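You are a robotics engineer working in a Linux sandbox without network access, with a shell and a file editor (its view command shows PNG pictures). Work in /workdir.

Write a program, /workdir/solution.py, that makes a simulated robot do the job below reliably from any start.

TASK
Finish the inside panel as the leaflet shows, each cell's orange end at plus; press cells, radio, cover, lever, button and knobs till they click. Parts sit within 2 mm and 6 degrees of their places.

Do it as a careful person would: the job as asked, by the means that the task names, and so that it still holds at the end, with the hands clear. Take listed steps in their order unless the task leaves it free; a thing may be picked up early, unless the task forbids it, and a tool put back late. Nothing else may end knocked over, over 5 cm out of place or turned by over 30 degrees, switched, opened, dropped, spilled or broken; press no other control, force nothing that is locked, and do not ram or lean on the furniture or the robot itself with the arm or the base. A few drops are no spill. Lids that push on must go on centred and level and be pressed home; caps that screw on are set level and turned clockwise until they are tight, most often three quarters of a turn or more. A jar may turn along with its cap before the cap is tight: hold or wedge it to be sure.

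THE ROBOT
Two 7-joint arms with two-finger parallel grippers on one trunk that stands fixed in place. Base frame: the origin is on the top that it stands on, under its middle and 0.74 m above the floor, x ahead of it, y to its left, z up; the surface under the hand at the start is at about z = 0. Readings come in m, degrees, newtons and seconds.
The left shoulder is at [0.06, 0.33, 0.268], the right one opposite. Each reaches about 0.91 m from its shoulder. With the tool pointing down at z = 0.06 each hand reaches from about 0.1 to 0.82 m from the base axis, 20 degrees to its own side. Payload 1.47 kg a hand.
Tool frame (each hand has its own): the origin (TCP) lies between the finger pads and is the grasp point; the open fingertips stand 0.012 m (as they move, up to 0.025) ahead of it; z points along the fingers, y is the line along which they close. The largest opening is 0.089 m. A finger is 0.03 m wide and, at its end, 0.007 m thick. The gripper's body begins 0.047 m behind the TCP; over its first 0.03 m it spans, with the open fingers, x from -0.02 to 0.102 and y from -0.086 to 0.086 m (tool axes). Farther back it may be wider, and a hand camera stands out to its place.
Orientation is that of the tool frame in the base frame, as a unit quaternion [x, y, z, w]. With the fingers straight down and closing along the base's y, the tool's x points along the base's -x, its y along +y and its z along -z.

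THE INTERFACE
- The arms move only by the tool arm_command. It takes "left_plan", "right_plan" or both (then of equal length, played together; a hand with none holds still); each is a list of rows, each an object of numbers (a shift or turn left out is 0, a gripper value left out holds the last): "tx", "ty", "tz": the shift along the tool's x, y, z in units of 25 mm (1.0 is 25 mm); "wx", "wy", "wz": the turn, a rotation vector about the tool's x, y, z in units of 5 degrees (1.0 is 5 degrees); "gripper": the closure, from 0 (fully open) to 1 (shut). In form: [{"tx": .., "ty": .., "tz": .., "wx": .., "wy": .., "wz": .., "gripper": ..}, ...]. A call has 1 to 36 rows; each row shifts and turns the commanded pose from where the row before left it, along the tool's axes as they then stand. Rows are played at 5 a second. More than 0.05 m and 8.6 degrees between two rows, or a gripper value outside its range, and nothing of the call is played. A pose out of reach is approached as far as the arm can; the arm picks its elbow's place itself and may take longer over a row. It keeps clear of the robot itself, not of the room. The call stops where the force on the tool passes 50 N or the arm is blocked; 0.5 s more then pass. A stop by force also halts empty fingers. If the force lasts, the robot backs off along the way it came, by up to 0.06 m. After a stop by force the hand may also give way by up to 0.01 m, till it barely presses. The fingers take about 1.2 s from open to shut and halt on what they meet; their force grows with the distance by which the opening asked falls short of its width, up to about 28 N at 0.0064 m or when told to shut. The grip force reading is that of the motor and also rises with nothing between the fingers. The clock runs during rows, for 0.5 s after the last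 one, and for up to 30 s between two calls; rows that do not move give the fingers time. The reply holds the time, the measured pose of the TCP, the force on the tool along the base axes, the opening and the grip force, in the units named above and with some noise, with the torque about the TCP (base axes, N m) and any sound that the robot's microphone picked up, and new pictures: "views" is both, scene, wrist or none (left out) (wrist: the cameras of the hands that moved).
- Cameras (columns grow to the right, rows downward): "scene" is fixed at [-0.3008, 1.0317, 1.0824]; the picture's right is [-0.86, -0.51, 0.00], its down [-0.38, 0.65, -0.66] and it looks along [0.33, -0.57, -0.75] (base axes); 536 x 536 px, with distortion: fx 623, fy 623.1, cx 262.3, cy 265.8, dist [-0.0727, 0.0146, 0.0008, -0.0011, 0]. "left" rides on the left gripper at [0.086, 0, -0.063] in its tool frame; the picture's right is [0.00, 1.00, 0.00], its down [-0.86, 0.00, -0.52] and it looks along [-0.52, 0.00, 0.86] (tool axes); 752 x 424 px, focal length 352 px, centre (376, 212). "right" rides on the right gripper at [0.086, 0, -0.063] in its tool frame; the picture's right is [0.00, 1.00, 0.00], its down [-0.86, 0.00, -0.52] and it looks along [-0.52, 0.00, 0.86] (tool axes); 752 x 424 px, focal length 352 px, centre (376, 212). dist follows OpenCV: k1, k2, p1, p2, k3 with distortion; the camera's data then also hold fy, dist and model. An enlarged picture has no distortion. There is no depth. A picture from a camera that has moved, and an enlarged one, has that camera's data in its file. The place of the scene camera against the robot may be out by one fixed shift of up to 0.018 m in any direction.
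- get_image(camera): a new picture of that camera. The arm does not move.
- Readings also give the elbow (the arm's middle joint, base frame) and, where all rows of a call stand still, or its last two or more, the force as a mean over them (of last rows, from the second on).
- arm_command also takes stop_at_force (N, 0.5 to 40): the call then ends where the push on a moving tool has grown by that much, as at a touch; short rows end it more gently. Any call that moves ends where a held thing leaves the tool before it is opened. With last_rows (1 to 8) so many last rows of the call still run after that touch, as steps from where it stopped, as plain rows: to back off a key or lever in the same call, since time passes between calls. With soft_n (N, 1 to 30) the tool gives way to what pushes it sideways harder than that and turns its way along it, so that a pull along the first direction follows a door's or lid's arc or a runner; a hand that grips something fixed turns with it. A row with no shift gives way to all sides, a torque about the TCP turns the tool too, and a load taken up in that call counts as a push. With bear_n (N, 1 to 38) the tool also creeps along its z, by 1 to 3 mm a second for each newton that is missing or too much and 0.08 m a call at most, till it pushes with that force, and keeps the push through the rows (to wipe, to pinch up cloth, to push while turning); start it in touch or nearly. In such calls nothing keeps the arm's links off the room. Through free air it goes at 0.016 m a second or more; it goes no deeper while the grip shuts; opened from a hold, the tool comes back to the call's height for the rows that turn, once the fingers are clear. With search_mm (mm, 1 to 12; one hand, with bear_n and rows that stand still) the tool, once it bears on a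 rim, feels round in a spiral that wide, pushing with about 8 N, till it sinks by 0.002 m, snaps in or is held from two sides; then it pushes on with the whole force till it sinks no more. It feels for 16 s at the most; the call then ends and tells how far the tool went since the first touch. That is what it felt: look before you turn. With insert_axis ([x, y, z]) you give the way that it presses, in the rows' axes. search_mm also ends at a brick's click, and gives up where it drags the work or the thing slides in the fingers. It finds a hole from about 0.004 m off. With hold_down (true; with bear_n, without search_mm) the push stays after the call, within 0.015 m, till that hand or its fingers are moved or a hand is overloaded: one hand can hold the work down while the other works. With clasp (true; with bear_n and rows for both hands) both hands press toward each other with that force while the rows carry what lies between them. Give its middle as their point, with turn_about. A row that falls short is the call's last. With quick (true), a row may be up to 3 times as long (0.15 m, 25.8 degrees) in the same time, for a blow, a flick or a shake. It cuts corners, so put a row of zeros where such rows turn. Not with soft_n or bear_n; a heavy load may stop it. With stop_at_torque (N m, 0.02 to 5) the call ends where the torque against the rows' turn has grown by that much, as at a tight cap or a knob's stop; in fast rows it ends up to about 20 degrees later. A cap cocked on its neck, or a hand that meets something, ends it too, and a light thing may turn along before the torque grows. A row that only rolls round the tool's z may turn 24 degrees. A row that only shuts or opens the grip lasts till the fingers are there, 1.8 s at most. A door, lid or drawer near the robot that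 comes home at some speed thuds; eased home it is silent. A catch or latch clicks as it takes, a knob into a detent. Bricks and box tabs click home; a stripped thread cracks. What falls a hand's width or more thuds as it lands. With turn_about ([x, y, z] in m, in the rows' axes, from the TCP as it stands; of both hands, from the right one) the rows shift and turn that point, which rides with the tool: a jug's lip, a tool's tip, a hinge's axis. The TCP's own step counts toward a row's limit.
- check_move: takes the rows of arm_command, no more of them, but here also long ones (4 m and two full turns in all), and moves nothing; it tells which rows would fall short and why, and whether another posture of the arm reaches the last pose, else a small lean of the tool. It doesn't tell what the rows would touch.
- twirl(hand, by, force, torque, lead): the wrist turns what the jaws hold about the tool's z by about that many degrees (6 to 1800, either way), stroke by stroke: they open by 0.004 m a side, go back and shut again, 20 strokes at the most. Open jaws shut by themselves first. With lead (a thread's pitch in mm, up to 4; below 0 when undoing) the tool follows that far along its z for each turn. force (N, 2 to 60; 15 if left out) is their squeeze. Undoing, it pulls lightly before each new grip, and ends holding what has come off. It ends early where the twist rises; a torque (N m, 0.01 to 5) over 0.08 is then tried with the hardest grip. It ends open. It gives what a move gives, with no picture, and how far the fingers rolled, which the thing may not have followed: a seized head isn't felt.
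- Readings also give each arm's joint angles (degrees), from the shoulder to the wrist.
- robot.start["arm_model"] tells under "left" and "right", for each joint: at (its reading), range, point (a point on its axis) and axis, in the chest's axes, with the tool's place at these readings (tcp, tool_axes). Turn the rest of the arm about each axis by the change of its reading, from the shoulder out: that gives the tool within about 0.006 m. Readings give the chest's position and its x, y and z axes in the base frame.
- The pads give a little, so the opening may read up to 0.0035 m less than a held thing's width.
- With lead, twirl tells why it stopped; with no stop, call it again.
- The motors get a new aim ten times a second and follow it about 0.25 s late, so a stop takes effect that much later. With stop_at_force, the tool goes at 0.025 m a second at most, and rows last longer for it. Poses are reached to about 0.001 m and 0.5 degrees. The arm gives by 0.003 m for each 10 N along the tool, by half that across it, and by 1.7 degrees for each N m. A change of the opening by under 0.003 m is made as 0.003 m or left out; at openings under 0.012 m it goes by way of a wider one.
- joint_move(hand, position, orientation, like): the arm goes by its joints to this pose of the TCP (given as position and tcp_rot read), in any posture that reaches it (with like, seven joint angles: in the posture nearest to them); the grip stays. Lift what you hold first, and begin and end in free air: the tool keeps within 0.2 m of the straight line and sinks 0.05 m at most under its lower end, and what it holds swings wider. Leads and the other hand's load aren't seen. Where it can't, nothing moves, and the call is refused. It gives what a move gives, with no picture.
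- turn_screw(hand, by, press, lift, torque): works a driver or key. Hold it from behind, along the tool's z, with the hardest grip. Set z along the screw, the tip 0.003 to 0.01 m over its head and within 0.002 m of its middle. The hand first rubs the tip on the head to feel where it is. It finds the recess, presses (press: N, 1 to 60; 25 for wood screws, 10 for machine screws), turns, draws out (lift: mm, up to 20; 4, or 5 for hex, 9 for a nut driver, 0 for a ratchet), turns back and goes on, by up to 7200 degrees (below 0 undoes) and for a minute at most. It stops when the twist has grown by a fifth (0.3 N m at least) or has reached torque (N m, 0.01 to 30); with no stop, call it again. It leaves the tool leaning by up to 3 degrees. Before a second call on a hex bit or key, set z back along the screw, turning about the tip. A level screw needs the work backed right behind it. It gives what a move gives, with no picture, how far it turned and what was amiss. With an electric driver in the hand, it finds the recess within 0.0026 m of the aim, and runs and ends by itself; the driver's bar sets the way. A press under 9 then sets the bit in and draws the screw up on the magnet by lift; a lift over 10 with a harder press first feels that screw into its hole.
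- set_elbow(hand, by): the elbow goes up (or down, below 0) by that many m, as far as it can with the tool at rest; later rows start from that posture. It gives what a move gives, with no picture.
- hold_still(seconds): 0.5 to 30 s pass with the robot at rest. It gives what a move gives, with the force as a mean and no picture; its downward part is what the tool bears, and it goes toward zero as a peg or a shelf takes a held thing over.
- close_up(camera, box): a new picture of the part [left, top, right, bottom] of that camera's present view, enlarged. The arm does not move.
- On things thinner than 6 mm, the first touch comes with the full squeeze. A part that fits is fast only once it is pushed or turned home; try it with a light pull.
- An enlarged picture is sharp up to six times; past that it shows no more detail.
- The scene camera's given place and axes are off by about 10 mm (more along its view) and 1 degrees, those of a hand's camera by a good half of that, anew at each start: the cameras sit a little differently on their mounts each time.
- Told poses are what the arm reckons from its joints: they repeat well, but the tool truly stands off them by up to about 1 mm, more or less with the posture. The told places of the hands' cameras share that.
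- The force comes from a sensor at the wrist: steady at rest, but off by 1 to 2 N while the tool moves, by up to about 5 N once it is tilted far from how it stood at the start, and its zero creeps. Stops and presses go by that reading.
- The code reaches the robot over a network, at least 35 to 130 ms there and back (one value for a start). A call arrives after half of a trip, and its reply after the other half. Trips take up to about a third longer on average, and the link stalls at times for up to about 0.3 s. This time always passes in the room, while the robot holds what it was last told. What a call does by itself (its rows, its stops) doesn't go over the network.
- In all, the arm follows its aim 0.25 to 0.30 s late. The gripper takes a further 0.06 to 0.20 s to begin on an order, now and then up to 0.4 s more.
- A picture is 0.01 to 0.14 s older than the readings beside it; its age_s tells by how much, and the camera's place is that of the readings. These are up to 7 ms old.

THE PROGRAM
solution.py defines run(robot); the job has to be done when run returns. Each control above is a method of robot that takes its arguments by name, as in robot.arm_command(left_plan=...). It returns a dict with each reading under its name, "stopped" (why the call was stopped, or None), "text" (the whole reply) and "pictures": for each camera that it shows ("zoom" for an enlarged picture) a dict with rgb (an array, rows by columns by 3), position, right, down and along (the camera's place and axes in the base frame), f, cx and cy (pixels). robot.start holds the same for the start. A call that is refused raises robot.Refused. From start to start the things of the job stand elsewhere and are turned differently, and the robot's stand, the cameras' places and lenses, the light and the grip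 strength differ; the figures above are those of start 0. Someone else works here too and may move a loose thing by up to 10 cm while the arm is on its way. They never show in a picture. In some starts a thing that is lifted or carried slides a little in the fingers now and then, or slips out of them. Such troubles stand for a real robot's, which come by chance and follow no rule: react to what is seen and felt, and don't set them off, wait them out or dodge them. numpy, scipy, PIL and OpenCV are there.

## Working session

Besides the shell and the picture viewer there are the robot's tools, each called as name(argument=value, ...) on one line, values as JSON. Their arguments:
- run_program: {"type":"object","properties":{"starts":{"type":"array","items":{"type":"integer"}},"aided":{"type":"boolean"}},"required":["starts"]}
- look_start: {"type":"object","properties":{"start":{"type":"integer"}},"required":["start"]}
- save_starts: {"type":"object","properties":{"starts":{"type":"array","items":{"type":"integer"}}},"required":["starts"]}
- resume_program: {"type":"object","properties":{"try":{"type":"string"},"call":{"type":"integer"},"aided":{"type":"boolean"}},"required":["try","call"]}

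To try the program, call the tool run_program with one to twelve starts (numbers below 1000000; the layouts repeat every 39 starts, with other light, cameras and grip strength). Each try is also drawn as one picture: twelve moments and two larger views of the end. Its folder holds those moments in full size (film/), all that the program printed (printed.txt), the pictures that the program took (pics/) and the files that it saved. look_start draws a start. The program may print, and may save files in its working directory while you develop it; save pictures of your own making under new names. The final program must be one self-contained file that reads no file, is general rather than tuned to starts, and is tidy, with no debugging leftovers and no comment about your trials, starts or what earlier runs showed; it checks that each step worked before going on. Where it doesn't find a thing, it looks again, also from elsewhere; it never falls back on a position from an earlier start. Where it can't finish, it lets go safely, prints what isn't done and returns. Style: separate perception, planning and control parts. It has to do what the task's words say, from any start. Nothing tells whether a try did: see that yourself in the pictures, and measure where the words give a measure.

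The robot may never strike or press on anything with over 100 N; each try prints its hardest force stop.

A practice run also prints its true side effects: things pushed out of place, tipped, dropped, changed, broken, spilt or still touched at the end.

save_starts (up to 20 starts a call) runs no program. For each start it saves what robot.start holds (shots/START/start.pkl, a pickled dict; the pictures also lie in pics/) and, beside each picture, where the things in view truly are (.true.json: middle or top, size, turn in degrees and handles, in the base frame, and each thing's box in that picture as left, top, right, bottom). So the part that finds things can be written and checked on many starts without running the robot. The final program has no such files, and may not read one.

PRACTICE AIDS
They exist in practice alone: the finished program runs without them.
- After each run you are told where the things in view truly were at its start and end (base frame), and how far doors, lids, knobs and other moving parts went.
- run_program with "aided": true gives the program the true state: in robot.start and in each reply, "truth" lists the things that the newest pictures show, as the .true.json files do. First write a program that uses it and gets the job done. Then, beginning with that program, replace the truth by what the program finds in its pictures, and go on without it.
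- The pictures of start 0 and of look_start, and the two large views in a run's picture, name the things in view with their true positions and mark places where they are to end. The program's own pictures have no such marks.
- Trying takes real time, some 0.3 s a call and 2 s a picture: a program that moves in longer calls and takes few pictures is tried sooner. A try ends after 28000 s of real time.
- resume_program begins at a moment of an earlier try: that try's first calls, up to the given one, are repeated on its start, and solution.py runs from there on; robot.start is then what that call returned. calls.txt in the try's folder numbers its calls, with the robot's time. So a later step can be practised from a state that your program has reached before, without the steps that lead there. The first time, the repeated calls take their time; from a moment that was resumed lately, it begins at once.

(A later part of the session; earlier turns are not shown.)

```bash
cd /workdir; wc -l src/*.py; cat src/c3_parts.py
```

```text
   197 src/a_geometry.py
    57 src/b1_hand.py
   195 src/b2_parts.py
   106 src/b3_arm.py
   168 src/b4_world.py
   194 src/c1_fit.py
   142 src/c2_chart.py
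   302 src/c3_parts.py
    75 src/d1_grips.py
   214 src/d2_room.py
   343 src/d3_moves.py
   129 src/e1_rig.py
    64 src/e2_mover.py
   239 src/e3_scout.py
   215 src/e4_fitter.py
   106 src/f_job.py
  2746 total
# ======================================================================================
# Perception: which part lies at a place, and how
# ======================================================================================

def turned_down(direction):
    return pose(rotation=Rotation.align_vectors([-Z], [direction])[0].as_matrix())


def poses_on_level(kind, downs):
    """The part with each direction that makes a difference pointing down, its middle over the origin."""
    distinct = []
    for down in downs:
        if all((carry(kind.turns, down) @ other).max() < 0.96 for other in distinct):
            distinct.append(down)
    return [shift(*-carry(T, kind.shape.middle)[:2], -carry(T, kind.shape.corners)[:, 2].min()) @ T
            for T in map(turned_down, distinct)]


@functools.cache
def resting_poses(kind):
    """The ways in which a part can lie on a level surface."""
    corners = kind.shape.corners - kind.filling.mean(axis=0)
    faces = ConvexHull(corners).equations
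    tipped = unit(at_height(circle(0.1, 12), -1))
    return poses_on_level(kind, [
        down for *down, offset in faces[np.argsort(-faces[:, 3])]
        if (corners @ (tipped @ turned_down(down)[:3, :3]).T).max(axis=0).min() > 0.02 - offset])


@functools.cache
def leaning_poses(kind, count=110):
    """The ways in which it can lie against something, evenly spread."""
    heights, angles = np.linspace(-0.99, 0.99, count), np.arange(count) * np.pi * (3 - np.sqrt(5))
    across = np.sqrt(1 - heights[:, None] ** 2) * np.c_[np.cos(angles), np.sin(angles)]
    return poses_on_level(kind, np.c_[across, heights])


def ring_round(mask, width):
    return (cv2.dilate(mask.astype(np.uint8), np.ones((2 * width + 1,) * 2)) > 0) & ~mask


def evidence_picture(view):
    """Three layers: two for the way in which an edge runs at each pixel, one for whether it is foreign."""
    down, right = np.gradient(cv2.GaussianBlur(view.tone, (0, 0), 0.9), axis=(0, 1))
    doubled = np.dstack([(down ** 2 - right ** 2).sum(axis=2), -2 * (down * right).sum(axis=2)])
    slope = np.sqrt(norm(doubled))
    plain = slope / (slope + 5) * (1 - view.taken)
    layers = np.dstack([unit(doubled) * plain[..., None], np.nan_to_num(view.foreign, nan=0.5) * (1 - view.taken)])
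    return cv2.GaussianBlur(layers.astype(np.float32), (0, 0), 1.8)


def template(view, shape, T):
    """What the evidence picture should show of a shape at this pose."""
    index, rim = shape.seen_from(carry(inverse(T), view.eye))
    points = carry(T, shape.points[index])
    pixels = view.project(points)
    x, y = ((view.project(points + shape.tangents[index] @ T[:3, :3].T * 0.1) - pixels) * (1 + rim[:, None])).T
    lengths = np.hypot(x, y) + 1e-9
    layers = np.zeros((*view.size[::-1], 3), np.float32)
    columns, rows = np.clip(pixels.round().astype(int), 0, view.size - 1).T
    np.add.at(layers[..., :2], (rows, columns), np.c_[x * x - y * y, 2 * x * y] / lengths[:, None] / lengths.sum())
    inside = view.cover([(shape, T)])
    ring = ring_round(inside, 4)
    layers[..., 2] = 0.5 * (inside / inside.sum() - ring / ring.sum())
    return layers


def guesses(view, kind, rests, place, reach):
    """Rough poses for a part that lies in one of the given ways within reach of a place, the likeliest first."""
    pitch = kind.shape.radius / 40
    slack = int(reach / pitch)
    near = view.window(place + 10 * Z, pitch, 54)
    picture = evidence_picture(view.window(place + 10 * Z, pitch, 54 + slack))
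    found = []
    for rest in rests:
        middle = near.on_level(near.size // 2, place[2] + carry(rest, kind.shape.middle)[2])
        period = 360 // kind.order if abs(rest[2, :3] @ kind.axis) > 0.99 else 360
        trials = []
        for yaw in range(0, period, 10):
            T = shift(*middle[:2], place[2]) @ turn(Z, yaw) @ rest
            scores = cv2.matchTemplate(picture, template(near, kind.shape, T), cv2.TM_CCORR)
            for _ in range(3 if slack > 60 else 1):
                _, score, _, corner = cv2.minMaxLoc(scores)
                cv2.circle(scores, corner, 40, -9, cv2.FILLED)
                move = near.on_level(near.size // 2 + corner - slack, middle[2]) - middle
                trials.append((score, yaw, shift(*move) @ T))
        for handicap in (0, 0.05, 0.1):
            if trials:
                score, yaw, T = max(trials, key=lambda trial: trial[0])
                found.append((score - handicap, T))
                trials = [trial for trial in trials if 25 < (trial[1] - yaw) % period < period - 25
                          or norm(carry(trial[2] - T, kind.shape.middle)) > 0.8 * kind.shape.radius]
    return [T for _, T in sorted(found, key=lambda guess: -guess[0])]


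def badge_evidence(view, kind, T):
    """Up to 1 each for seeing the part's badge where the pose has it and for missing it at the other end."""
    total = 0.0
    for sign, end in ((1, T), (-1, T @ kind.badge.flip)):
        points = carry(end, kind.badge.points)
        seen = view.holds(view.project(points)) & ~view.blocked(points, 0.5)
        seen &= ~kind.shape.hides(carry(inverse(T), points), carry(inverse(T), view.eye), -0.02)
        pixels = view.project(points[seen])
        if seen.mean() > 0.2 and np.linalg.eigvalsh(np.cov(pixels.T))[0] > 2:
            colour = view.sample(view.colour, pixels)
            shown = 5 * (HUES[kind.badge.hue](colour).mean() if kind.badge.hue else norm(colour[:, ::2].std(axis=0)))
            total += sign * np.clip(2 * shown - 1, -1, 1)
    return total


def standing_out(view, kind, T):
    """Up to 0.25 where the pose covers what is foreign; less for each hue that the part shouldn't or should have."""
    inside = view.cover([(kind.shape, T)])
    ring = ring_round(inside, int(3 * view.focal / view.depth(T[:3, 3])) + 1)
    within, around = (np.r_[np.nan_to_num(view.foreign[mask & (view.taken == 0)], nan=unknown), [0.5] * 50].mean()
                      for mask, unknown in ((inside, 0.75), (ring, 0.25)))
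    colour = view.colour[inside & (view.taken == 0)]
    shares = {hue: test(colour).sum() / max(len(colour), 1) for hue, test in HUES.items()}
    wrong = sum(share < 0.08 if hue == kind.hue else hue != 'blue' and share > 0.15 for hue, share in shares.items())
    return 0.25 * (within - around) - 0.3 * wrong


@dataclass
class Match:
    kind: Kind
    pose: np.ndarray
    quality: float              # above GOOD_MATCH for a part that is really there
    weight: float               # grows with how much of the picture the part explains
    leaning: bool = False


GOOD_MATCH, SURE_MATCH = 0.6, 0.7
STRAY_REACH = 40.0


def match(view, kind, start, spread, reach):
    fit = fit_shape([(view, kind.shape)], start, spread, shift(*carry(start, kind.shape.middle)), reach, most=250)
    if not fit.length:
        return Match(kind, start, 0.0, 0.0)
    points = carry(fit.pose, kind.shape.points[kind.shape.seen_from(carry(inverse(fit.pose), view.eye))[0]])
    in_sight = (view.holds(view.project(points)) & ~view.blocked(points)).mean()
    quality = ((fit.support + fit.outline) / 2 + standing_out(view, kind, fit.pose)) * min(1, in_sight / 0.4)
    return Match(kind, kind.upright(fit.pose), quality, np.sqrt(fit.length) * (quality - 0.35))


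def heaviest(matches, count):
    return sorted(matches, key=lambda found: -found.weight)[:count]


def laid_down(view, found, world):
    """The match with the part resting on the level under it, in the way that is nearest to how it seemed."""
    kind, middle = found.kind, carry(found.pose, found.kind.shape.middle)
    downs = -np.concatenate([rest @ kind.turns for rest in resting_poses(kind)])[:, 2, :3] @ found.pose[:3, :3].T
    down = downs[downs[:, 2].argmin()]
    if kind.order > 4 and 5 < tilt_of(found.pose[:3, :3] @ kind.axis) < 175:
        across = unit(np.cross(found.pose[:3, :3] @ kind.axis, Z))
        down = unit(down - across * (down @ across))
    T = shift(*middle) @ turned_down(down) @ shift(*-middle) @ found.pose
    corners = carry(T, kind.shape.corners)
    low = corners[:, 2].min()
    level = np.median(world.level_at(corners[corners[:, 2] < low + 1, :2]))
    start = shift(*view.on_level(view.project(middle), middle[2] + level - low) - middle) @ T
    return match(view, kind, start, (1, 1, 0.2, 0.3, 0.3, 2), 1.5)


def settled(view, found, world):
    """A rough match made exact: the part rests on the level under it, unless it plainly leans on something."""
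    kind, lying = found.kind, laid_down(view, found, world)
    leaning = match(view, kind, lying.pose, (2, 2, 2, 6, 6, 4), kind.shape.radius / 6)
    leaning = match(view, kind, leaning.pose, (1, 1, 1, 3, 3, 2), 2)
    lying, = heaviest([lying, laid_down(view, leaning, world)], 1)
    uneven = np.ptp(world.ground_under(carry(lying.pose, kind.probes))) > 1.5
    tilted = tilt_of((leaning.pose @ inverse(lying.pose))[:3, 2]) > (2 if uneven else 4)
    better = leaning.quality > lying.quality + (0.04 if uneven else 0.12)
    return replace(leaning, leaning=True) if tilted and better else lying


def recognise(view, patch, kinds, world):
    """The best match in one view for one of the kinds resting at a patch, or None."""
    place = np.r_[patch.pose[:2, 3], world.level_at(patch.pose[None, :2, 3])]
    rough = [match(view, kind, T, (2, 2, 0.3, 0.3, 0.3, 5), kind.shape.radius / 8) for kind in kinds
             for T in guesses(view, kind, resting_poses(kind), place, patch.play(kind))[:7]]
    exact = [settled(view, found, world) for found in heaviest(rough, 3)]
    return max((found for found in exact if found.quality > GOOD_MATCH), key=lambda found: found.weight, default=None)


def in_both(views, kind, T):
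    """The match on which two views agree, from a pose that is nearly right."""
    fit = fit_shape([(view, kind.shape) for view in views], T, (2, 2, 2, 5, 5, 5),
                    shift(*carry(T, kind.shape.middle)), 2.5, most=250)
    both = [match(view, kind, fit.pose, (0.5, 0.5, 0.5, 0, 0, 0), 1) for view in views]
    return Match(kind, kind.upright(fit.pose), np.mean([m.quality for m in both]), sum(m.weight for m in both), True)


def pinned_down(found, view, across):
    """A match from one view, its distance and its tilt set right by a view from another side."""
    kind, middle = found.kind, carry(found.pose, found.kind.shape.middle)
    ray, sights = unit(middle - view.eye), [(view, kind.shape), (across, kind.shape)]
    frames = [shift(*middle + way * ray) @ inverse(turned_down(ray)) for way in (0, -10, 10, -20, 20, -30, 30)]
    fit = max((fit_shape(sights, shift(*frame[:3, 3] - middle) @ found.pose, (1, 1, 5, 4, 4, 2), frame, 6, most=120)
               for frame in frames), key=lambda fit: fit.support)
    return in_both((view, across), kind, fit.pose)


def grounded(found, view, across, world):
    """The same, but its distance is set by what it must rest on; so the two cameras may disagree by a few mm."""
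    kind, points = found.kind, carry(found.pose, found.kind.probes)
    moves = np.arange(-30, 30, 1.5)[:, None] * unit(points.mean(axis=0) - view.eye)
    move = min(moves, key=lambda move: abs(np.min(points[:, 2] + move[2] - world.ground_under(points + move)[0])))
    T, across = shift(*move) @ found.pose, copy.copy(across)
    seen = match(across, kind, T, (2, 2, 2, 0.5, 0.5, 0.5), 5).pose
    across.pose = shift(*carry(T, kind.shape.middle) - carry(seen, kind.shape.middle)) @ across.pose
    found = in_both((view, across), kind, T)
    return replace(found, quality=found.quality - 0.06, weight=0.85 * found.weight)


def seat_under(kind, T, world):
    """The free seat that a part lies squarely in or just above, if any."""
    for seat in (seat @ spin for seat in world.free_seats(kind) for spin in kind.turns):
        distance, angle = apart(world.housing.pose @ seat, T)
        if norm((T - world.housing.pose @ seat)[:2, 3]) < 3.5 and angle < 9 and distance < kind.lead:
            return seat
    return None


def possible(found, world):
    """Whether a part can be there: it neither hangs in the air nor lies inside something, other than its socket."""
    kind, points = found.kind, carry(found.pose, found.kind.probes)
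    over = points[:, 2] - world.ground_under(points)
    ends = [found.pose] + ([found.pose @ kind.badge.flip] if kind.badge else [])
    return over.min() < 4 and over.max(axis=0).min() > -4 or any(
        norm((T - world.housing.pose @ seat)[:2, 3]) < 6 and abs(T[2, 2]) > 0.85
        and T[2, 3] > HOUSING_TOP + seat[2, 3] - 3 for T in ends for seat in world.free_seats(kind))


def search(views, patch, kind, world):
    """The match on which two views agree for a part that lies anyhow near a patch, in a seat perhaps; or None."""
    place, reach = patch.pose[:2, 3], max(STRAY_REACH * patch.stray, patch.play(kind))
    levels = world.level_at(place + np.r_[circle(reach, 8), circle(2 * reach, 16)])
    inner = np.median(levels[:8])
    levels = [inner] + [level for level in (levels.min(), levels.max()) if abs(level - inner) > 12]
    seats = [shift(z=height) @ world.housing.pose @ seat @ spin for seat in world.free_seats(kind)
             for height in np.linspace(0, kind.lead, 3) for spin in kind.turns[:1 if kind.order > 4 else 2]]
    seats = [T for T in seats if norm(T[:2, 3] - place) < reach + kind.shape.radius]
    best, ways = Match(kind, np.eye(4), 0.0, 0.0), [(resting_poses(kind), 12), (leaning_poses(kind), 20)]
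    for (rests, count), (view, across) in itertools.product(ways[:len(patch.looks) - 1], (views[::-1], views)):
        starts = [T for level in levels for T in guesses(view, kind, rests, np.r_[place, level], reach)[:count]]
        rough = [match(view, kind, T, (2, 2, 2, 7, 7, 6), kind.shape.radius / 5) for T in starts + seats]
        exact = [pinned_down(found, view, across) for found in heaviest(rough, 4)]
        exact += [grounded(found, view, across, world) for found in heaviest(rough, 2) if found.quality > SURE_MATCH]
        best, = heaviest([found for found in exact if possible(found, world)] + [best], 1)
        if best.quality > SURE_MATCH:
            break
    if best.quality < GOOD_MATCH:
        return None
    lying = laid_down(views[-1], best, world)
    near = norm(carry(lying.pose, kind.shape.corners) - carry(best.pose, kind.shape.corners)).max() < 4
    return replace(lying, quality=best.quality) if near and lying.quality > best.quality - 0.08 else best


def right_way_round(views, found):
    """The match, turned end for end if the badge says so; None if the views don't tell."""
    if not found.kind.badge:
        return found
    evidence = sum(badge_evidence(view, found.kind, found.pose) for view in views)
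    if abs(evidence) < 0.4:
        return None
    turned = found.pose @ (found.kind.badge.flip if evidence < 0 else np.eye(4))
    return replace(found, pose=match(views[-1], found.kind, turned, (0.5, 0.5, 0.2, 0.3, 0.3, 1), 1).pose)


def confirm(view, thing):
    """The pose of a loose part as a new view shows it, or None if it is no longer there."""
    spread = (2, 2, 1, 2, 2, 2) if thing.leaning else (3, 3, 0.2, 0.3, 0.3, 3)
    found = match(view, thing.kind, thing.pose, spread, 6)
    turned = thing.kind.badge and badge_evidence(view, thing.kind, found.pose) < -0.4
    return found.pose if found.quality > GOOD_MATCH - (0.15 if thing.leaning else 0.08) and not turned else None


def find_in_hand(view, tool, load, slack=1.0):
    """The pose in the tool of a held part, which may have slid or swivelled between the pads."""
    pads = tool @ shift(z=tip_reach(load.width) - 4)
    sights, start = [(view, load.kind.shape)], tool @ load.in_tool
    held = fit_shape(sights, start, np.array([0.6, 0.3, 0.6, 0.5, 3, 2]) * slack, pads, 2.5 * slack)
    slid = fit_shape(sights, start, (4, 0.3 * slack, 4, 0.5 * slack, 12, 2), pads, 12)
    slid = fit_shape(sights, slid.pose, (1, 0.3, 1, 0.5, 3, 2), pads, 2.5)
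    return inverse(tool) @ (slid if slid.support > held.support + 0.1 else held).pose


def find_socket(views, housing, seat, base=None):
    """Where a seat lies, from ever closer views of the housing and of the part that forms its socket, if any."""
    for view, doubt in zip(views, (2.0, 0.7)):
        fit = fit_shape([(view, HOUSING)], housing, np.array([1, 1, 0, 0, 0, 0.2]) * doubt,
                        housing @ shift(y=seat[1, 3]), 2 * doubt)
        housing = fit.pose if fit.support > 0.25 else housing
    if base is None:
        return housing, housing @ seat
    view = copy.copy(views[-1])
    view.blockers = [(shape, T) for shape, T in view.blockers if shape is not base.kind.shape]
    start = housing @ base.seat
    fit = fit_shape([(view, base.shape)], start, (0.5, 0.5, 0.1, 0.1, 0.1, 0.7), housing @ seat, 1.5)
    return housing, (fit.pose if fit.support > 0.4 else start) @ inverse(base.seat) @ seat
```

```bash
cd /workdir; cat src/c1_fit.py; cat dev/t_search.py; cat dev/build.sh
```

```text
# ======================================================================================
# Perception: pictures and the fitting of shapes to them
# ======================================================================================

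class View:
    """A hand camera's picture with the pose of the tool and of the camera (x to the right, y down, z along)."""

    def __init__(self, picture, tcp, mount, gains):
        axes = Rotation.from_matrix(np.array([picture[k] for k in ('right', 'down', 'along')]).T).as_matrix()
        self.tool = pose(tcp, axes @ CAMERA[:3, :3].T)
        self.pose = self.tool @ mount
        self.focal = float(picture['f'])
        self.centre = np.array([picture['cx'], picture['cy']]) - 0.5
        self.rgb, self.gains = np.asarray(picture['rgb']), gains
        self.size = np.array(self.rgb.shape[1::-1])
        self.blockers = []      # (shape, pose) of what is known to stand in the picture
        self.foreign = None     # for each pixel, how unlike the bare ground it is
        self.taken = None       # for each pixel, whether it shows something on which no part can lie

    def tone(self):
        return 255 * ((self.rgb * self.gains).astype(np.float32) / 255) ** 0.7

    def colour(self):
        """For each pixel, in logarithms: how much bluer than red it is, how poor in green, and how bright."""
        levels = np.log(cv2.GaussianBlur((self.rgb * self.gains).astype(np.float32), (0, 0), 1.5) + 8)
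        return levels @ np.array([[-1, 1, 1 / 3], [0, -2, 1 / 3], [1, 1, 1 / 3]], np.float32)

    def placed(self, T):
        """The same picture as if the camera had this pose, with nothing in the way."""
        view = copy.copy(self)
        view.pose, view.blockers = T, []
        return view

    def window(self, point, pitch, half):
        """A square piece of the view round a point, with one pixel for each pitch mm there."""
        scale = self.depth(point) / self.focal / pitch
        view, offset = copy.copy(self), half - scale * self.project(point)
        view.focal, view.centre, view.size = scale * self.focal, scale * self.centre + offset, np.full(2, 2 * half + 1)
        for layer in ('tone', 'foreign', 'taken'):
            smooth = cv2.GaussianBlur(getattr(self, layer), (0, 0), 0.4 / scale)
            setattr(view, layer, cv2.warpAffine(smooth, np.c_[scale * np.eye(2), offset], view.size,
                                                borderMode=cv2.BORDER_REPLICATE))
        return view

    @property
    def eye(self):
        return self.pose[:3, 3]

    def depth(self, points):
        return (points - self.eye) @ self.pose[:3, 2]

    def project(self, points):
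        local = (points - self.eye) @ self.pose[:3, :3]
        return local[..., :2] / np.maximum(local[..., 2:], 1.0) * self.focal + self.centre

    def rays(self, pixels):
        flat = (np.asarray(pixels, float) - self.centre) / self.focal
        return np.concatenate([flat, np.ones_like(flat[..., :1])], axis=-1) @ self.pose[:3, :3].T

    def on_level(self, pixels, z):
        rays = self.rays(pixels)
        return self.eye + rays * ((z - self.eye[2]) / np.minimum(rays[..., 2:], -1e-3))

    def holds(self, pixels, margin=0.0):
        return ((pixels >= margin) & (pixels <= self.size - 1 - margin)).all(axis=-1)

    def blocked(self, points, skin=-0.5):
        """Whether one of the shapes known to be in the picture hides each point."""
        hidden = np.zeros(len(points), bool)
        for shape, T in self.blockers:
            back = inverse(T)
            hidden |= shape.hides(carry(back, points), carry(back, self.eye), skin)
        return hidden

    def cover(self, placed, margin=0.0, shrink=1):
        """The pixels that the (shape, pose) pairs cover, with a margin in mm, in a picture so many times smaller."""
        mask = np.zeros(self.size[::-1] // shrink, np.uint8)
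        for shape, T in placed:
            for solid in shape.solids:
                corners = carry(inverse(self.pose) @ T, solid.corners)
                front, back = corners[corners[:, 2] > 30], corners[corners[:, 2] <= 30, None]
                cuts = front + (back - front) * (front[:, 2:] - 30) / (front[:, 2:] - back[..., 2:])
                corners = np.r_[front, cuts.reshape(-1, 3)]
                if margin:
                    corners = (corners[:, None] + at_height(circle(2 * margin, 8), 0)).reshape(-1, 3)
                if len(corners):
                    pixels = (corners[:, :2] / corners[:, 2:] * self.focal + self.centre + 0.5) / shrink - 0.5
                    cv2.fillConvexPoly(mask, cv2.convexHull((pixels * 4).round().astype(np.int32)), 1, shift=2)
        return mask > 0

    @staticmethod
    def sample(image, pixels):
        grid = pixels.reshape(len(pixels), -1, 2).astype(np.float32)
        values = cv2.remap(image, grid[..., 0], grid[..., 1], cv2.INTER_LINEAR, borderMode=cv2.BORDER_REPLICATE)
        return values.reshape(*pixels.shape[:-1], *image.shape[2:])

    def edges_near(self, pixels, normals, reach, keep=5):
        """Offsets (pixels along the normals) and weights of the strongest edges near each pixel."""
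        offsets = np.arange(-int(reach) - 4, int(reach) + 4.1, 0.5)
        along = normals[:, ::-1] * [1, -1]
        lines = pixels[:, None] + offsets[:, None] * normals[:, None]
        profile = sum(self.sample(self.tone, lines + k * along[:, None]) for k in (-2, -1, 0, 1, 2)) / 5
        slope = 2 * norm(ndimage.gaussian_filter1d(profile, 1.4, axis=1, order=1))
        before, here, after = slope[:, 5:-7], slope[:, 6:-6], slope[:, 7:-5]
        broad = ndimage.minimum_filter1d(slope, 13, axis=1)[:, 6:-6]
        strength = np.where((here > before) & (here >= after), np.maximum(here - broad - 1.0, 0), 0)
        place = offsets[6:-6] + 0.25 * (before - after) / np.minimum(before - 2 * here + after, -1e-6)
        best = np.argsort(-strength, axis=1)[:, :keep]
        strength = np.take_along_axis(strength, best, axis=1)
        return np.take_along_axis(place, best, axis=1), strength / (strength + 3.0)


@dataclass
class Fit:
    pose: np.ndarray
    support: float              # share of the edges in sight that the pictures confirm
    outline: float              # the same for the outline alone
    length: float               # of the edges in sight, as they appear
    weakest: float = 0.0        # the support for the edges that run the way that is confirmed least


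def edge_evidence(view, shape, T, frame, reach, most):
    """For the edge points in sight: how they move with the frame, and the picture's edges near them (mm)."""
    index, rim = shape.seen_from(carry(inverse(T), view.eye))
    points = carry(T, shape.points[index])
    usable = np.flatnonzero(view.holds(view.project(points), 4) & (view.depth(points) > 20))
    usable = usable[~view.blocked(points[usable])]
    stride = shape.spacing * max(1, len(usable) / most)
    usable = usable[np.linspace(0, len(usable) - 1, min(most, len(usable))).astype(int)]
    index, rim, points = index[usable], rim[usable], points[usable]
    pixels = view.project(points)
    along = view.project(points + shape.tangents[index] @ T[:3, :3].T * 0.1) - pixels
    scale = view.focal / view.depth(points)
    usable = norm(along) > 0.02 * scale
    if usable.sum() < 6:
        return None
    rim, points, pixels, scale = rim[usable], points[usable], pixels[usable], scale[usable]
    normals, lengths = unit(along[usable])[:, ::-1] * [1, -1], stride * norm(along[usable]) / scale / 0.1
    motions = [np.broadcast_to(axis, points.shape) for axis in frame[:3, :3].T]
    motions += [np.radians(np.cross(axis, points - frame[:3, 3])) for axis in frame[:3, :3].T]
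    rates = np.array([((view.project(points + 0.01 * m) - pixels) * normals).sum(axis=1) for m in motions]).T
    offsets, weights = view.edges_near(pixels, normals, np.clip(reach * np.median(scale), 3, 70))
    return rates * 100 / scale[:, None], offsets / scale[:, None], weights, 1 / scale, rim, lengths, normals


def fit_shape(sights, start, spread, frame=None, reach=3.0, most=400):
    """Moves a shape until its edges lie on those of the pictures.

    sights lists (view, shape) or (view, shape, offset), the offset leading from the fitted pose to the
    shape's pose in that view. spread tells how far the start may be off along and about the frame's axes.
    """
    spread = np.maximum(np.asarray(spread, float), 1e-4)
    local = np.eye(4) if frame is None else inverse(start) @ frame
    random = np.random.default_rng(0)
    T, total = start, np.zeros(6)
    while True:
        found = [edge_evidence(view, shape, (offset[0] if offset else np.eye(4)) @ T,
                               (offset[0] if offset else np.eye(4)) @ T @ local, 1.5 * reach, most)
                 for view, shape, *offset in sights]
        found = [item for item in found if item]
        if not found:
            return Fit(start, 0.0, 0.0, 0.0)
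        rates, offsets, weights, pixel, rim, lengths, normals = (np.concatenate(column) for column in zip(*found))
        fine = np.hypot(0.08, 0.45 * pixel)
        steps = np.zeros((1, 6))
        if reach > 0.5:
            steps = random.normal(size=(400, 6)) * spread
            motion = np.sqrt(((steps @ rates.T) ** 2).mean(axis=1))
            steps *= np.minimum(1, random.uniform(0.1, 0.8, 400) * reach / np.maximum(motion, 1e-6))[:, None]
            steps[0] = 0
        for width, count in zip(np.geomspace(max(reach / 4, 0.1), max(reach / 12, 0.05), 7), (24, 16, 12, 8, 6, 4, 1)):
            sigma = np.maximum(width, fine)
            error = offsets - (steps @ rates.T)[..., None]
            near = weights * np.exp(-0.5 * (error / sigma[:, None]) ** 2)
            merit = near.max(axis=2).sum(axis=1) - 1.5 * (((total + steps) / spread) ** 2).sum(axis=1)
            best = np.argsort(-merit)[:count]
            steps, error, near = steps[best], error[best], near[best]
            share = near.max(axis=2) / sigma ** 2
            pull = (near ** 3 * error).sum(axis=2) / np.maximum((near ** 3).sum(axis=2), 1e-30)
            information = (rates.T * share[:, None]) @ rates / 3
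            gradient = (share * pull) @ rates / 3 - (total + steps) / spread ** 2
            steps = steps + np.linalg.solve(information + np.diag(spread ** -2), gradient[..., None])[..., 0]
        T = T @ local @ twist(steps[0]) @ inverse(local)
        total += steps[0]
        if reach <= 0.35:
            agree = (weights * np.exp(-0.5 * (error[0] / np.hypot(0.15, 1.5 * fine)[:, None]) ** 2)).max(axis=1)
            facing = (normals @ circle(2, 16)[:8].T) ** 6
            return Fit(T, agree.mean(), agree[rim].mean() if rim.any() else 0.0, lengths.sum(),
                       ((agree @ facing + 1) / (facing.sum(axis=0) + 2)).min())
        reach = max(reach / 2.2, 0.35)
exec(open('dev/lib.py').read())
def case(f):
    W,P,v0,d=wload(f);_,_,v1,_=wload(f.replace('sea0','sea1'));e=d['extra'];K=next(k for k in STEPS if k.name==e['kind'])
    p=Patch(e['patch'][0],e['patch'][1],e['patch'][2]);p.stray=e['patch'][3];p.looks=[0]*e['patch'][4];p.suspect=K;p.views=[v0,v1]
    return W,p,K
def err(K,T,U):
    flips=[np.eye(4)]+([K.badge.flip] if K.badge else [])+([shift(z=40)@turn(X,180)] if K is SPINDLE else [])
    c=K.shape.corners
    return min(norm(carry(T@f@s,c)-carry(U,c)).max() for s in K.turns for f in flips)
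if __name__=='__main__' and sys.argv[0].endswith('t_search.py'):
    k,n=int(sys.argv[1]),int(sys.argv[2]);flt=sys.argv[3] if len(sys.argv)>3 else ''
    for f,T in [c for c in loadp('dev/cases.pkl') if (flt=='P' and c[1] is not None) or (flt=='A' and c[1] is None) or (flt not in 'PA' and flt in c[0]) or not flt][k::n]:
        W,p,K=case(f);t=time.process_time();r=search(p.views,p,K,W)
        print(f[5:-4].replace('_sea0','').replace('start',''),'L%d'%len(p.looks),'stray' if p.stray else '','P' if T is not None else 'A','%.0fs'%(time.process_time()-t),r and round(r.quality,2),r and T is not None and 'err %.1f'%err(K,r.pose,T),flush=True)
#!/bin/bash
# usage: build.sh [extra dev files]  -> solution.py
cd /workdir
python3 - "$@" <<'PY'
import glob,sys
parts=[open(f).read().rstrip('\n') for f in sorted(glob.glob('src/*.py'))+sys.argv[1:]]
open('solution.py','w').write('\n\n\n'.join(parts)+'\n')
PY
python3 -m py_compile solution.py && wc -l solution.py
```

```bash
cd /workdir; cat src/b4_world.py; sed -n 1,195p src/b2_parts.py
```

```text
# ======================================================================================
# Models: what is known of the table
# ======================================================================================

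@dataclass(eq=False)
class Thing:
    shape: Shape
    pose: np.ndarray
    kind: Kind = None
    seat: np.ndarray = None     # its pose in the housing, once it is home
    leaning: bool = False
    proud: bool = False         # in its socket, but still to be pressed

    @property
    def middle(self):
        return carry(self.pose, self.shape.middle)

    @property
    def solids(self):
        """What it takes up; the housing's pocket is free."""
        return (POCKET_WALLS if self.shape is HOUSING else self.shape).solids

    @property
    def corners(self):
        return carry(self.pose, self.shape.corners)


class Patch(Thing):
    """Something on the table that isn't yet known: its size, and the share of it that has each hue."""

    def __init__(self, T, size, hues):
        super().__init__(Shape([slab(*size, 0, 32)], spacing=10), T)
        self.size, self.hues = np.sort(size), hues
        self.suspect = None     # the kind of part that it is thought to be
        self.stray = False      # whether that part has fallen or been moved, so that it may lie anyhow
        self.looks = []         # the directions from which it has been looked at
        self.toward = np.zeros(2)       # the line along which to look next
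        self.views = []

    @classmethod
    def of(cls, kind, T, level=0.0):
        """The patch that a part at this pose would make."""
        place, size, angle = cv2.minAreaRect(carry(T, kind.shape.corners)[:, :2].astype(np.float32))
        patch = cls(shift(*place, level) @ turn(Z, angle), np.maximum(size, 25), {})
        patch.suspect = kind
        return patch

    def play(self, kind):
        """How far from its middle that of a part of this kind may lie."""
        return 10 + abs(kind.shape.radius - norm(self.size) / 2)

    def misfit(self, kind):
        """How unlikely it is to be a part of this kind; below 0 where it is thought to be one."""
        size = np.sort(kind.shape.high - kind.shape.low)[1:]
        unlike = 1.5 if not self.hues else norm(np.log((self.size + 4) / (size + 4))) * 3 + sum(
            abs(min(share * 4, 1) - (hue == kind.hue)) for hue, share in self.hues.items())
        return unlike if not self.suspect else min(unlike, 4) / 4 - 1.1 if kind is self.suspect else 9.0


@dataclass(eq=False)
class Load:
    """A part in the fingers, with its pose in the tool's frame."""
    kind: Kind
    in_tool: np.ndarray
    width: float
    sound: bool = True          # whether it is still held by the faces by which it was taken


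class World:
    def __init__(self, start):
        chest = pose(np.array(start['chest position']) * 1000, np.array(start['chest axes']).T)
        self.arms = {hand: Arm(start['arm_model'][hand], chest) for hand in ('left', 'right')}
        self.things = [Thing(MAST, np.eye(4))] + [Thing(ARM_FOOT, shift(*arm.foot)) for arm in self.arms.values()]
        self.table = None
        self.riders = []        # the cells that sit in the carrier while it is out of its pocket
        self.postures, self.gaps, self.loads = {}, {}, {hand: None for hand in self.arms}

    def besides(self, *things):
        return [thing for thing in self.things if thing not in things]

    def with_shape(self, shape):
        return next((thing for thing in self.things if thing.shape is shape), None)

    @property
    def housing(self):
        return self.with_shape(HOUSING)

    @property
    def patches(self):
        return [thing for thing in self.things if isinstance(thing, Patch)]

    @property
    def furniture(self):
        return [thing for thing in self.besides(*self.patches) if not thing.kind]

    @property
    def bounds(self):
        """The room behind the robot and past the table, which is not charted and so not entered."""
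        far = 660 if self.table is None else max(660, self.table[:, 0].max())
        return [Thing(BEHIND, np.eye(4)), Thing(BEYOND, shift(far))]

    def stands_in(self, hand, posture, slack):
        return np.abs(self.postures[hand] - posture).max() < slack

    def loose(self, *kinds):
        return [thing for thing in self.things if thing.kind in kinds and thing.seat is None]

    def home(self, *kinds):
        return [thing for thing in self.things if thing.kind in kinds and thing.seat is not None]

    def unfinished(self, kind):
        """How many seats of the kind are not yet properly filled."""
        return len(kind.seats) - sum(not thing.proud for thing in self.home(kind))

    def due(self):
        """The kind of part that the leaflet asks for next, if any."""
        return next(filter(self.unfinished, STEPS), None)

    def free_seats(self, kind):
        return [seat for seat in kind.seats if all(apart(seat, thing.seat)[0] > 8 for thing in self.home(kind))]

    def level_at(self, places):
        """Height at each place (x, y) of the broad surface there, on which a part can lie."""
        plates = [thing for thing in self.things if thing.shape in (*BOARDS, FIXTURE)] + self.home(CARRIER, COVER)
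        solids = [(thing.solids[0], thing) for thing in plates]
        solids += [(solid, thing) for thing in self.things if thing.shape is HOUSING for solid in thing.solids]
        return np.max([solid.roof(thing.pose, places) for solid, thing in solids], axis=0, initial=0)

    def ground_under(self, points, slack=1.5):
        """Heights of the known things under each point, and at four places just beside it: (5, n)."""
        places = points[:, :2] + np.r_[[(0, 0)], circle(2 * slack, 4)][:, None]
        near = [thing for thing in self.besides(*self.patches) if thing.shape not in (MAST, ARM_FOOT, EASEL)
                and norm(points - thing.middle).min() < thing.shape.radius + 40]
        return np.max([np.zeros(places.shape[:2])] + [solid.roof(thing.pose, places) for thing in near
                                                      for solid in thing.solids], axis=0)

    def mark(self, kind, T):
        """Notes a place where a part has to be looked at again."""
        self.things.append(Patch.of(kind, T, self.level_at(carry(T, [kind.shape.middle])[:, :2]).item()))
        return self.things[-1]

    def lose(self, kind, T):
        """Notes where a part was last known to be."""
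        self.mark(kind, T).stray = True

    def unseat(self, carrier):
        self.riders = self.home(CELL)
        self.things = self.besides(carrier, *self.riders)
        self.lose(CARRIER, carrier.pose)

    def reseat(self, carrier):
        """A carrier with cells in it goes home as they are pressed."""
        for cell in self.riders:
            cell.pose, cell.proud = self.housing.pose @ cell.seat, True
        self.things, self.riders, carrier.proud = self.things + self.riders, [], False

    def strays(self, kind):
        return [patch for patch in self.patches if patch.stray and patch.suspect is kind]

    def inside_table(self, places):
        """How far each place lies from the table's edge."""
        return np.array([cv2.pointPolygonTest(self.table.astype(np.float32), place[:2].tolist(), True)
                         for place in places])

    def place_housing(self, T):
        """Moves the housing with all that is fixed to it."""
        for thing in [self.housing, self.with_shape(FIXTURE)] + self.home(*STEPS):
            thing.pose = T if thing.seat is None else T @ thing.seat
# ======================================================================================
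# Models: the parts, the housing and the furniture
#
# A part's frame has its origin at the foot of the axis along which it goes in, and is parallel to the
# housing's frame once the part is home. That lies in the middle of the housing's top, y toward the knobs.
# ======================================================================================

# Tests on a view's colour: (blue over red, want of green, brightness), all in logarithms.
HUES = {
    'blue': lambda colour: colour[..., 0] > 0.45,
    'red': lambda colour: (colour[..., 0] < -0.6) & (colour[..., 1] > 0.45),
    'yellow': lambda colour: (colour[..., 0] < -0.6) & (colour[..., 1] < 0.45),
}


@dataclass
class Pinch:
    """Two opposite faces that the pads can take: a frame between them with its y across, and their half sizes."""
    frame: np.ndarray
    width: float
    half: tuple
    cost: float = 0.0
    leans: tuple = tuple(range(0, 360, 15))     # the directions from which the fingers may come


def pinch(across, at, width, half, cost=0.0):
    lie = {'x': turn(Z, 90), 'y': np.eye(4), 'z': turn(X, 90)}[across]
    return [Pinch(shift(*at) @ lie, width, half, cost)]


def round_pinches(diameter, low, high, cost=0.0):
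    return [Pinch(shift(z=(low + high) / 2) @ turn(Z, angle), diameter, (0, (high - low) / 2), cost)
            for angle in range(0, 180, 15)]


@dataclass
class Badge:
    """A mark that tells the ends of a part apart."""
    points: np.ndarray
    hue: str                    # None for print
    flip: np.ndarray            # turns the part end for end
    facing: np.ndarray          # the line along which it is seen best


@dataclass(eq=False)
class Kind:
    name: str
    shape: Shape
    pinches: list
    order: int                  # in how many positions about its axis it looks the same
    seats: list                 # where it ends in the housing's frame
    lead: float                 # how far above its seat it first meets its socket
    loose: tuple = (0,)         # how far above its seat the fingers may let it go
    clicks: bool = True
    bite: float = 3.0           # how far the pads must reach onto its faces
    axis: np.ndarray = field(default_factory=lambda: Z)
    hue: str = None
    badge: Badge = None
    base: 'Kind' = None         # the part that forms its socket, where the housing doesn't

    @property
    def turns(self):
        return np.array([turn(self.axis, 360 * k / self.order) for k in range(self.order)])

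    def upright(self, T):
        """The same pose with a part that can roll rolled until its z points highest."""
        return T @ turn(X, -np.degrees(np.arctan2(T[2, 1], T[2, 2]))) if self.axis is X else T

    def probes(self):
        """Points on its edges, enough to tell what it touches."""
        return np.r_[self.shape.points[::7], self.shape.corners]

    def filling(self):
        points = lattice(self.shape.low + 0.3, self.shape.high - 0.3, max(1.2, self.shape.radius / 22))
        return points[self.shape.distance(points) < 0]


def mark(outline, z, at=(0, 0)):
    return at_height(outline + at, z), Z


def carrier_shape():
    solids = [slab(58, 90, 0, 3, bottom=0.8)] + [slab(3, 90, 2.8, 20.5, top=0.6, at=(x, 0)) for x in (27.5, -27.5)]
    solids += [slab(24, 3, 2.8, 8.5, top=0.7, at=(0, y + side)) for y in CELL_ROWS for side in (9, -9)]
    return Shape(solids, [mark(rectangle(3, 6.6), 3.3, (-16.5, y)) for y in CELL_ROWS], spacing=0.8)


def knob_kind(name, blade, diameter, shoulder, y, hue=None):
    shape = Shape([slab(blade, 4, 0, 9.5, bottom=0.6), disc(diameter, 9, shoulder, top=1, bottom=0.8),
                   slab(diameter - 0.4, 8.2, shoulder - 0.5, 26, corner=2.2, top=1)], spacing=0.5)
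    fin = (0, 0, (shoulder + 25) / 2), (25 - shoulder) / 2
    pinches = (pinch('y', fin[0], 8.2, (diameter / 2 - 2.5, fin[1]))
               + pinch('x', fin[0], diameter - 0.4, (2, fin[1]), cost=3)
               + pinch('y', (0, 0, 5), 4, (blade / 2, 4), cost=2) + pinch('x', (0, 0, 5), blade, (2, 4), cost=2)
               + round_pinches(diameter, 9.8, shoulder - 1, cost=2))
    return Kind(name, shape, pinches, 2, [shift(0, y, -9)], lead=9, loose=(0, 2), hue=hue)


CELL_ROWS = (32.25, 10.75, -10.75, -32.25)
POCKET, HUB = -110.0, 12.0
LYING = turn(Y, 90)

RADIO = Kind(
    'radio', Shape([slab(28, 10, 0, 25, bottom=0.8)], spacing=0.5),
    pinch('y', (0, 0, 13), 10, (14, 12)) + pinch('x', (0, 0, 13), 28, (5, 12), cost=0.5)
    + pinch('z', (0, 0, 12.5), 25, (13, 4.2), cost=1),
    2, [shift(0, -40, -15)], lead=15, loose=(0, 3), hue='blue',
    badge=Badge(lattice((-9, -2, 25.1), (9, 2, 25.1), 0.4), None, shift(z=25) @ turn(Y, 180), Z))
CARRIER = Kind(
    'carrier', carrier_shape(),
    pinch('x', (0, 0, 10.5), 58, (45, 9.5))
    + pinch('x', (27.5, 0, 14), 3, (45, 6), cost=3) + pinch('x', (-27.5, 0, 14), 3, (45, 6), cost=3),
    1, [shift(0, POCKET, -15)], lead=15, loose=(0, 2, 4), clicks=False,
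    badge=Badge(np.concatenate([lattice((16, y - 2, 3.4), (20, y + 2, 3.4), 0.8) for y in CELL_ROWS]
                               + [lattice((26.8, -40, 20.7), (28.2, 40, 20.7), 1.4)]), 'red', turn(Z, 180), Y))
CELL = Kind(
    'cell', Shape([carry(LYING, solid) for solid in (disc(14.26, -25, 10, bottom=0.7), disc(14.26, 10, 24.1, top=0.7),
                                                     disc(5, 21, 25, sides=12))], spacing=0.6),
    [Pinch(turn(X, roll), 14.26, (23.5, 0), abs(roll) / 15, tuple(range(135, 226, 5)))
     for roll in (0, 15, -15, 30, -30)],
    24, [shift(0, POCKET + y, -4.9) for y in CELL_ROWS], lead=17, loose=(7, 9, 11, 13), bite=1.2, axis=X,
    hue='yellow', base=CARRIER,
    badge=Badge(carry(LYING, disc(14.5, 13, 22, top=0.1, bottom=0.1)), 'yellow', turn(Z, 180), Y))
COVER = Kind(
    'cover', Shape([slab(66, 100, 0, 9, corner=5, top=1), slab(32, 12, 8.5, 17.7, corner=2, top=0.8)], spacing=0.8),
    pinch('y', (0, 0, 13), 12, (14, 4)) + pinch('x', (0, 0, 13), 32, (4, 4), cost=1)
    + pinch('x', (0, 0, 4), 66, (45, 4), cost=1),
    2, [shift(0, POCKET, 0)], lead=6)
CASSETTE = Kind(
    'cassette', Shape([disc(32, 0, 9.9, top=0.2, bottom=0.5), slab(40, 6, 0, 9.9), disc(22, 9.5, 18, top=1)],
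                      [mark(rectangle(10.35, 10.35), 18), mark(rectangle(8.5, 8.5), 17)], spacing=0.5),
    round_pinches(22, 10, 17) + round_pinches(32, 0.5, 9.7, cost=1),
    2, [shift(0, HUB, -10)], lead=10, loose=(0, 3), clicks=False, hue='yellow')
SPINDLE = Kind(
    'spindle', Shape([slab(8, 8, 0, 40, top=0.8, bottom=0.8)], spacing=0.5),
    pinch('x', (0, 0, 20), 8, (4, 19)) + pinch('y', (0, 0, 20), 8, (4, 19)),
    4, [shift(0, HUB, -15)], lead=23, loose=(0, 4), clicks=False, base=CASSETTE)
LEVER = Kind(
    'lever', Shape([disc(26, 0, 22.5, bottom=0.9), slab(35, 94, 22, 31, corner=5, top=1, bottom=1, at=(0, -26))],
                   [mark(circle(10.6, 12), 31), mark(circle(8.6, 12), 30), (at_height(rectangle(10.35, 10.35), 0), -Z)],
                   spacing=0.7),
    pinch('x', (0, 0, 26.5), 35, (16, 3.5)) + pinch('x', (0, -43, 26.5), 35, (25, 3.5), cost=0.5)
    + pinch('z', (0, -45, 26.5), 9, (16.5, 27), cost=1) + round_pinches(25.8, 1, 22, cost=2),
    1, [shift(0, HUB, 8)], lead=17, base=SPINDLE)
BUTTON = Kind(
    'button', Shape([disc(8, 0, 7.5, bottom=0.7, sides=16), disc(21, 6.8, 14.5, top=1.5)], spacing=0.5),
    round_pinches(20.6, 7.2, 13) + round_pinches(8, 0.7, 6.8, cost=1)
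    + pinch('z', (0, 0, 7.25), 14.5, (2.4, 2.4), cost=2),
    24, [shift(0, HUB, 32)], lead=7, base=LEVER)
RED_KNOB = knob_kind('privacy knob', 8, 23, 13, 115.5, 'red')
BLACK_KNOB = knob_kind('thumb knob', 12, 27, 14, 68)

STEPS = (RADIO, CARRIER, CELL, COVER, CASSETTE, SPINDLE, LEVER, BUTTON, RED_KNOB, BLACK_KNOB)
PALE = (CARRIER, SPINDLE, BUTTON)       # their colour is lost on the white boards


def housing_shape():
    marks = [mark(circle(4.5, 12), 0.5, at) for at in ((26, -53.8), (-26, -53.8), (0, 157.5))]
    marks.append(mark(circle(5, 12), 0, (26, -18)))
    for wider, z in ((2, 0), (0, -1)):
        for across, along, y in ((58.4, 90.4, POCKET), (28.2, 10.2, -40), (12.3, 4.3, 68), (8.3, 4.3, 115.5)):
            marks.append(mark(rectangle(across + wider, along + wider), z, (0, y)))
        half = circle(32.9 + wider, 32)[1:16:2]
        notch = np.array([40.4 + wider, 6.4 + wider]) / 2
        half[[0, -1], 1] = notch[1]
        half = np.r_[[notch], half, [notch * [-1, 1]]]
        marks.append(mark(np.r_[half, -half], z, (0, HUB)))
    return Shape([slab(70, 335, -26, 0, corner=7.5, top=1, at=(0, -1))], marks, spacing=0.8)


HOUSING = housing_shape()
HOUSING_TOP = 35.0
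HOUSING_PLAN, POCKET_PLAN = ((-35, 35), (-168.5, 166.5)), ((-29.5, 29.5), (POCKET - 45.5, POCKET + 45.5))
POCKET_WALLS = Shape(fence(HOUSING_PLAN, POCKET_PLAN, (-26, 0)) + [block(*POCKET_PLAN, (-26, -15))], spacing=50)
SUNKEN = shift(z=-0.7)      # walls that hide what lies in the housing must leave the chamfers of its sockets in sight
FIXTURE = Shape([block((-59, 47), (-192, 192), (-35, -22))]
                + fence(((-42, 42), (-175, 175)), HOUSING_PLAN, (-26, -10)), spacing=4)
HOLDER = (-35, 75, 5)       # where the spindle stands on the parts board
PEGS = Shape([slab(26, 26, 5, 18, at=HOLDER[:2]), slab(22, 18, 5, 15, at=(-35, 15)), slab(22, 18, 5, 15, at=(-35, -45)),
              slab(7.6, 7.6, 5, 20, at=(35, 73)), slab(20, 9, 5, 27, at=(35, 5)),
              disc(16, 5, 13, sides=12) + (35, -88, 0)], spacing=2)
PARTS_BOARD = Shape([slab(140, 220, 0, 5, corner=6)] + [peg.corners for peg in PEGS.solids], spacing=2)
CELL_BOARD = Shape([slab(70, 190, 0, 5, corner=6, top=0.7)]
                   + [slab(28, 3, 4.8, 10.5, top=0.8, at=(0, 48 * k + side))
                      for k in (-1.5, -0.5, 0.5, 1.5) for side in (9, -9)], spacing=2)
BOARDS, BOARD_TOP = (PARTS_BOARD, CELL_BOARD), 5.0
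EASEL = Shape([np.r_[block((-96, 97), (-210, 210), (0, 3)), block((55, 97), (-210, 210), (265,))]], spacing=5)
MAST = Shape([disc(106, 0, 55), block((-140, 35), (-35, 35), (50, 90)), block((-140, 73), (-26, 26), (86, 103)),
              loft((circle(44, 8) + (-5, 0), 100), (circle(44, 8) + (-200, 0), 1000))], spacing=20)
ARM_FOOT = Shape([disc(130, 0, 12), disc(96, 0, 200), block((-95, -40), (-30, 30), (0, 55))], spacing=20)
BEHIND = Shape([block((-700, -130), (-1000, 1000), (0, 330))], spacing=200)     # room that the cameras never see
BEYOND = Shape([block((0, 800), (-1500, 1500), (0, 1500))], spacing=500)        # past the table's far edge
AHEAD = Shape([block((360, 800), (-700, 700), (0, 268))], spacing=200)          # where the easel may stand
```

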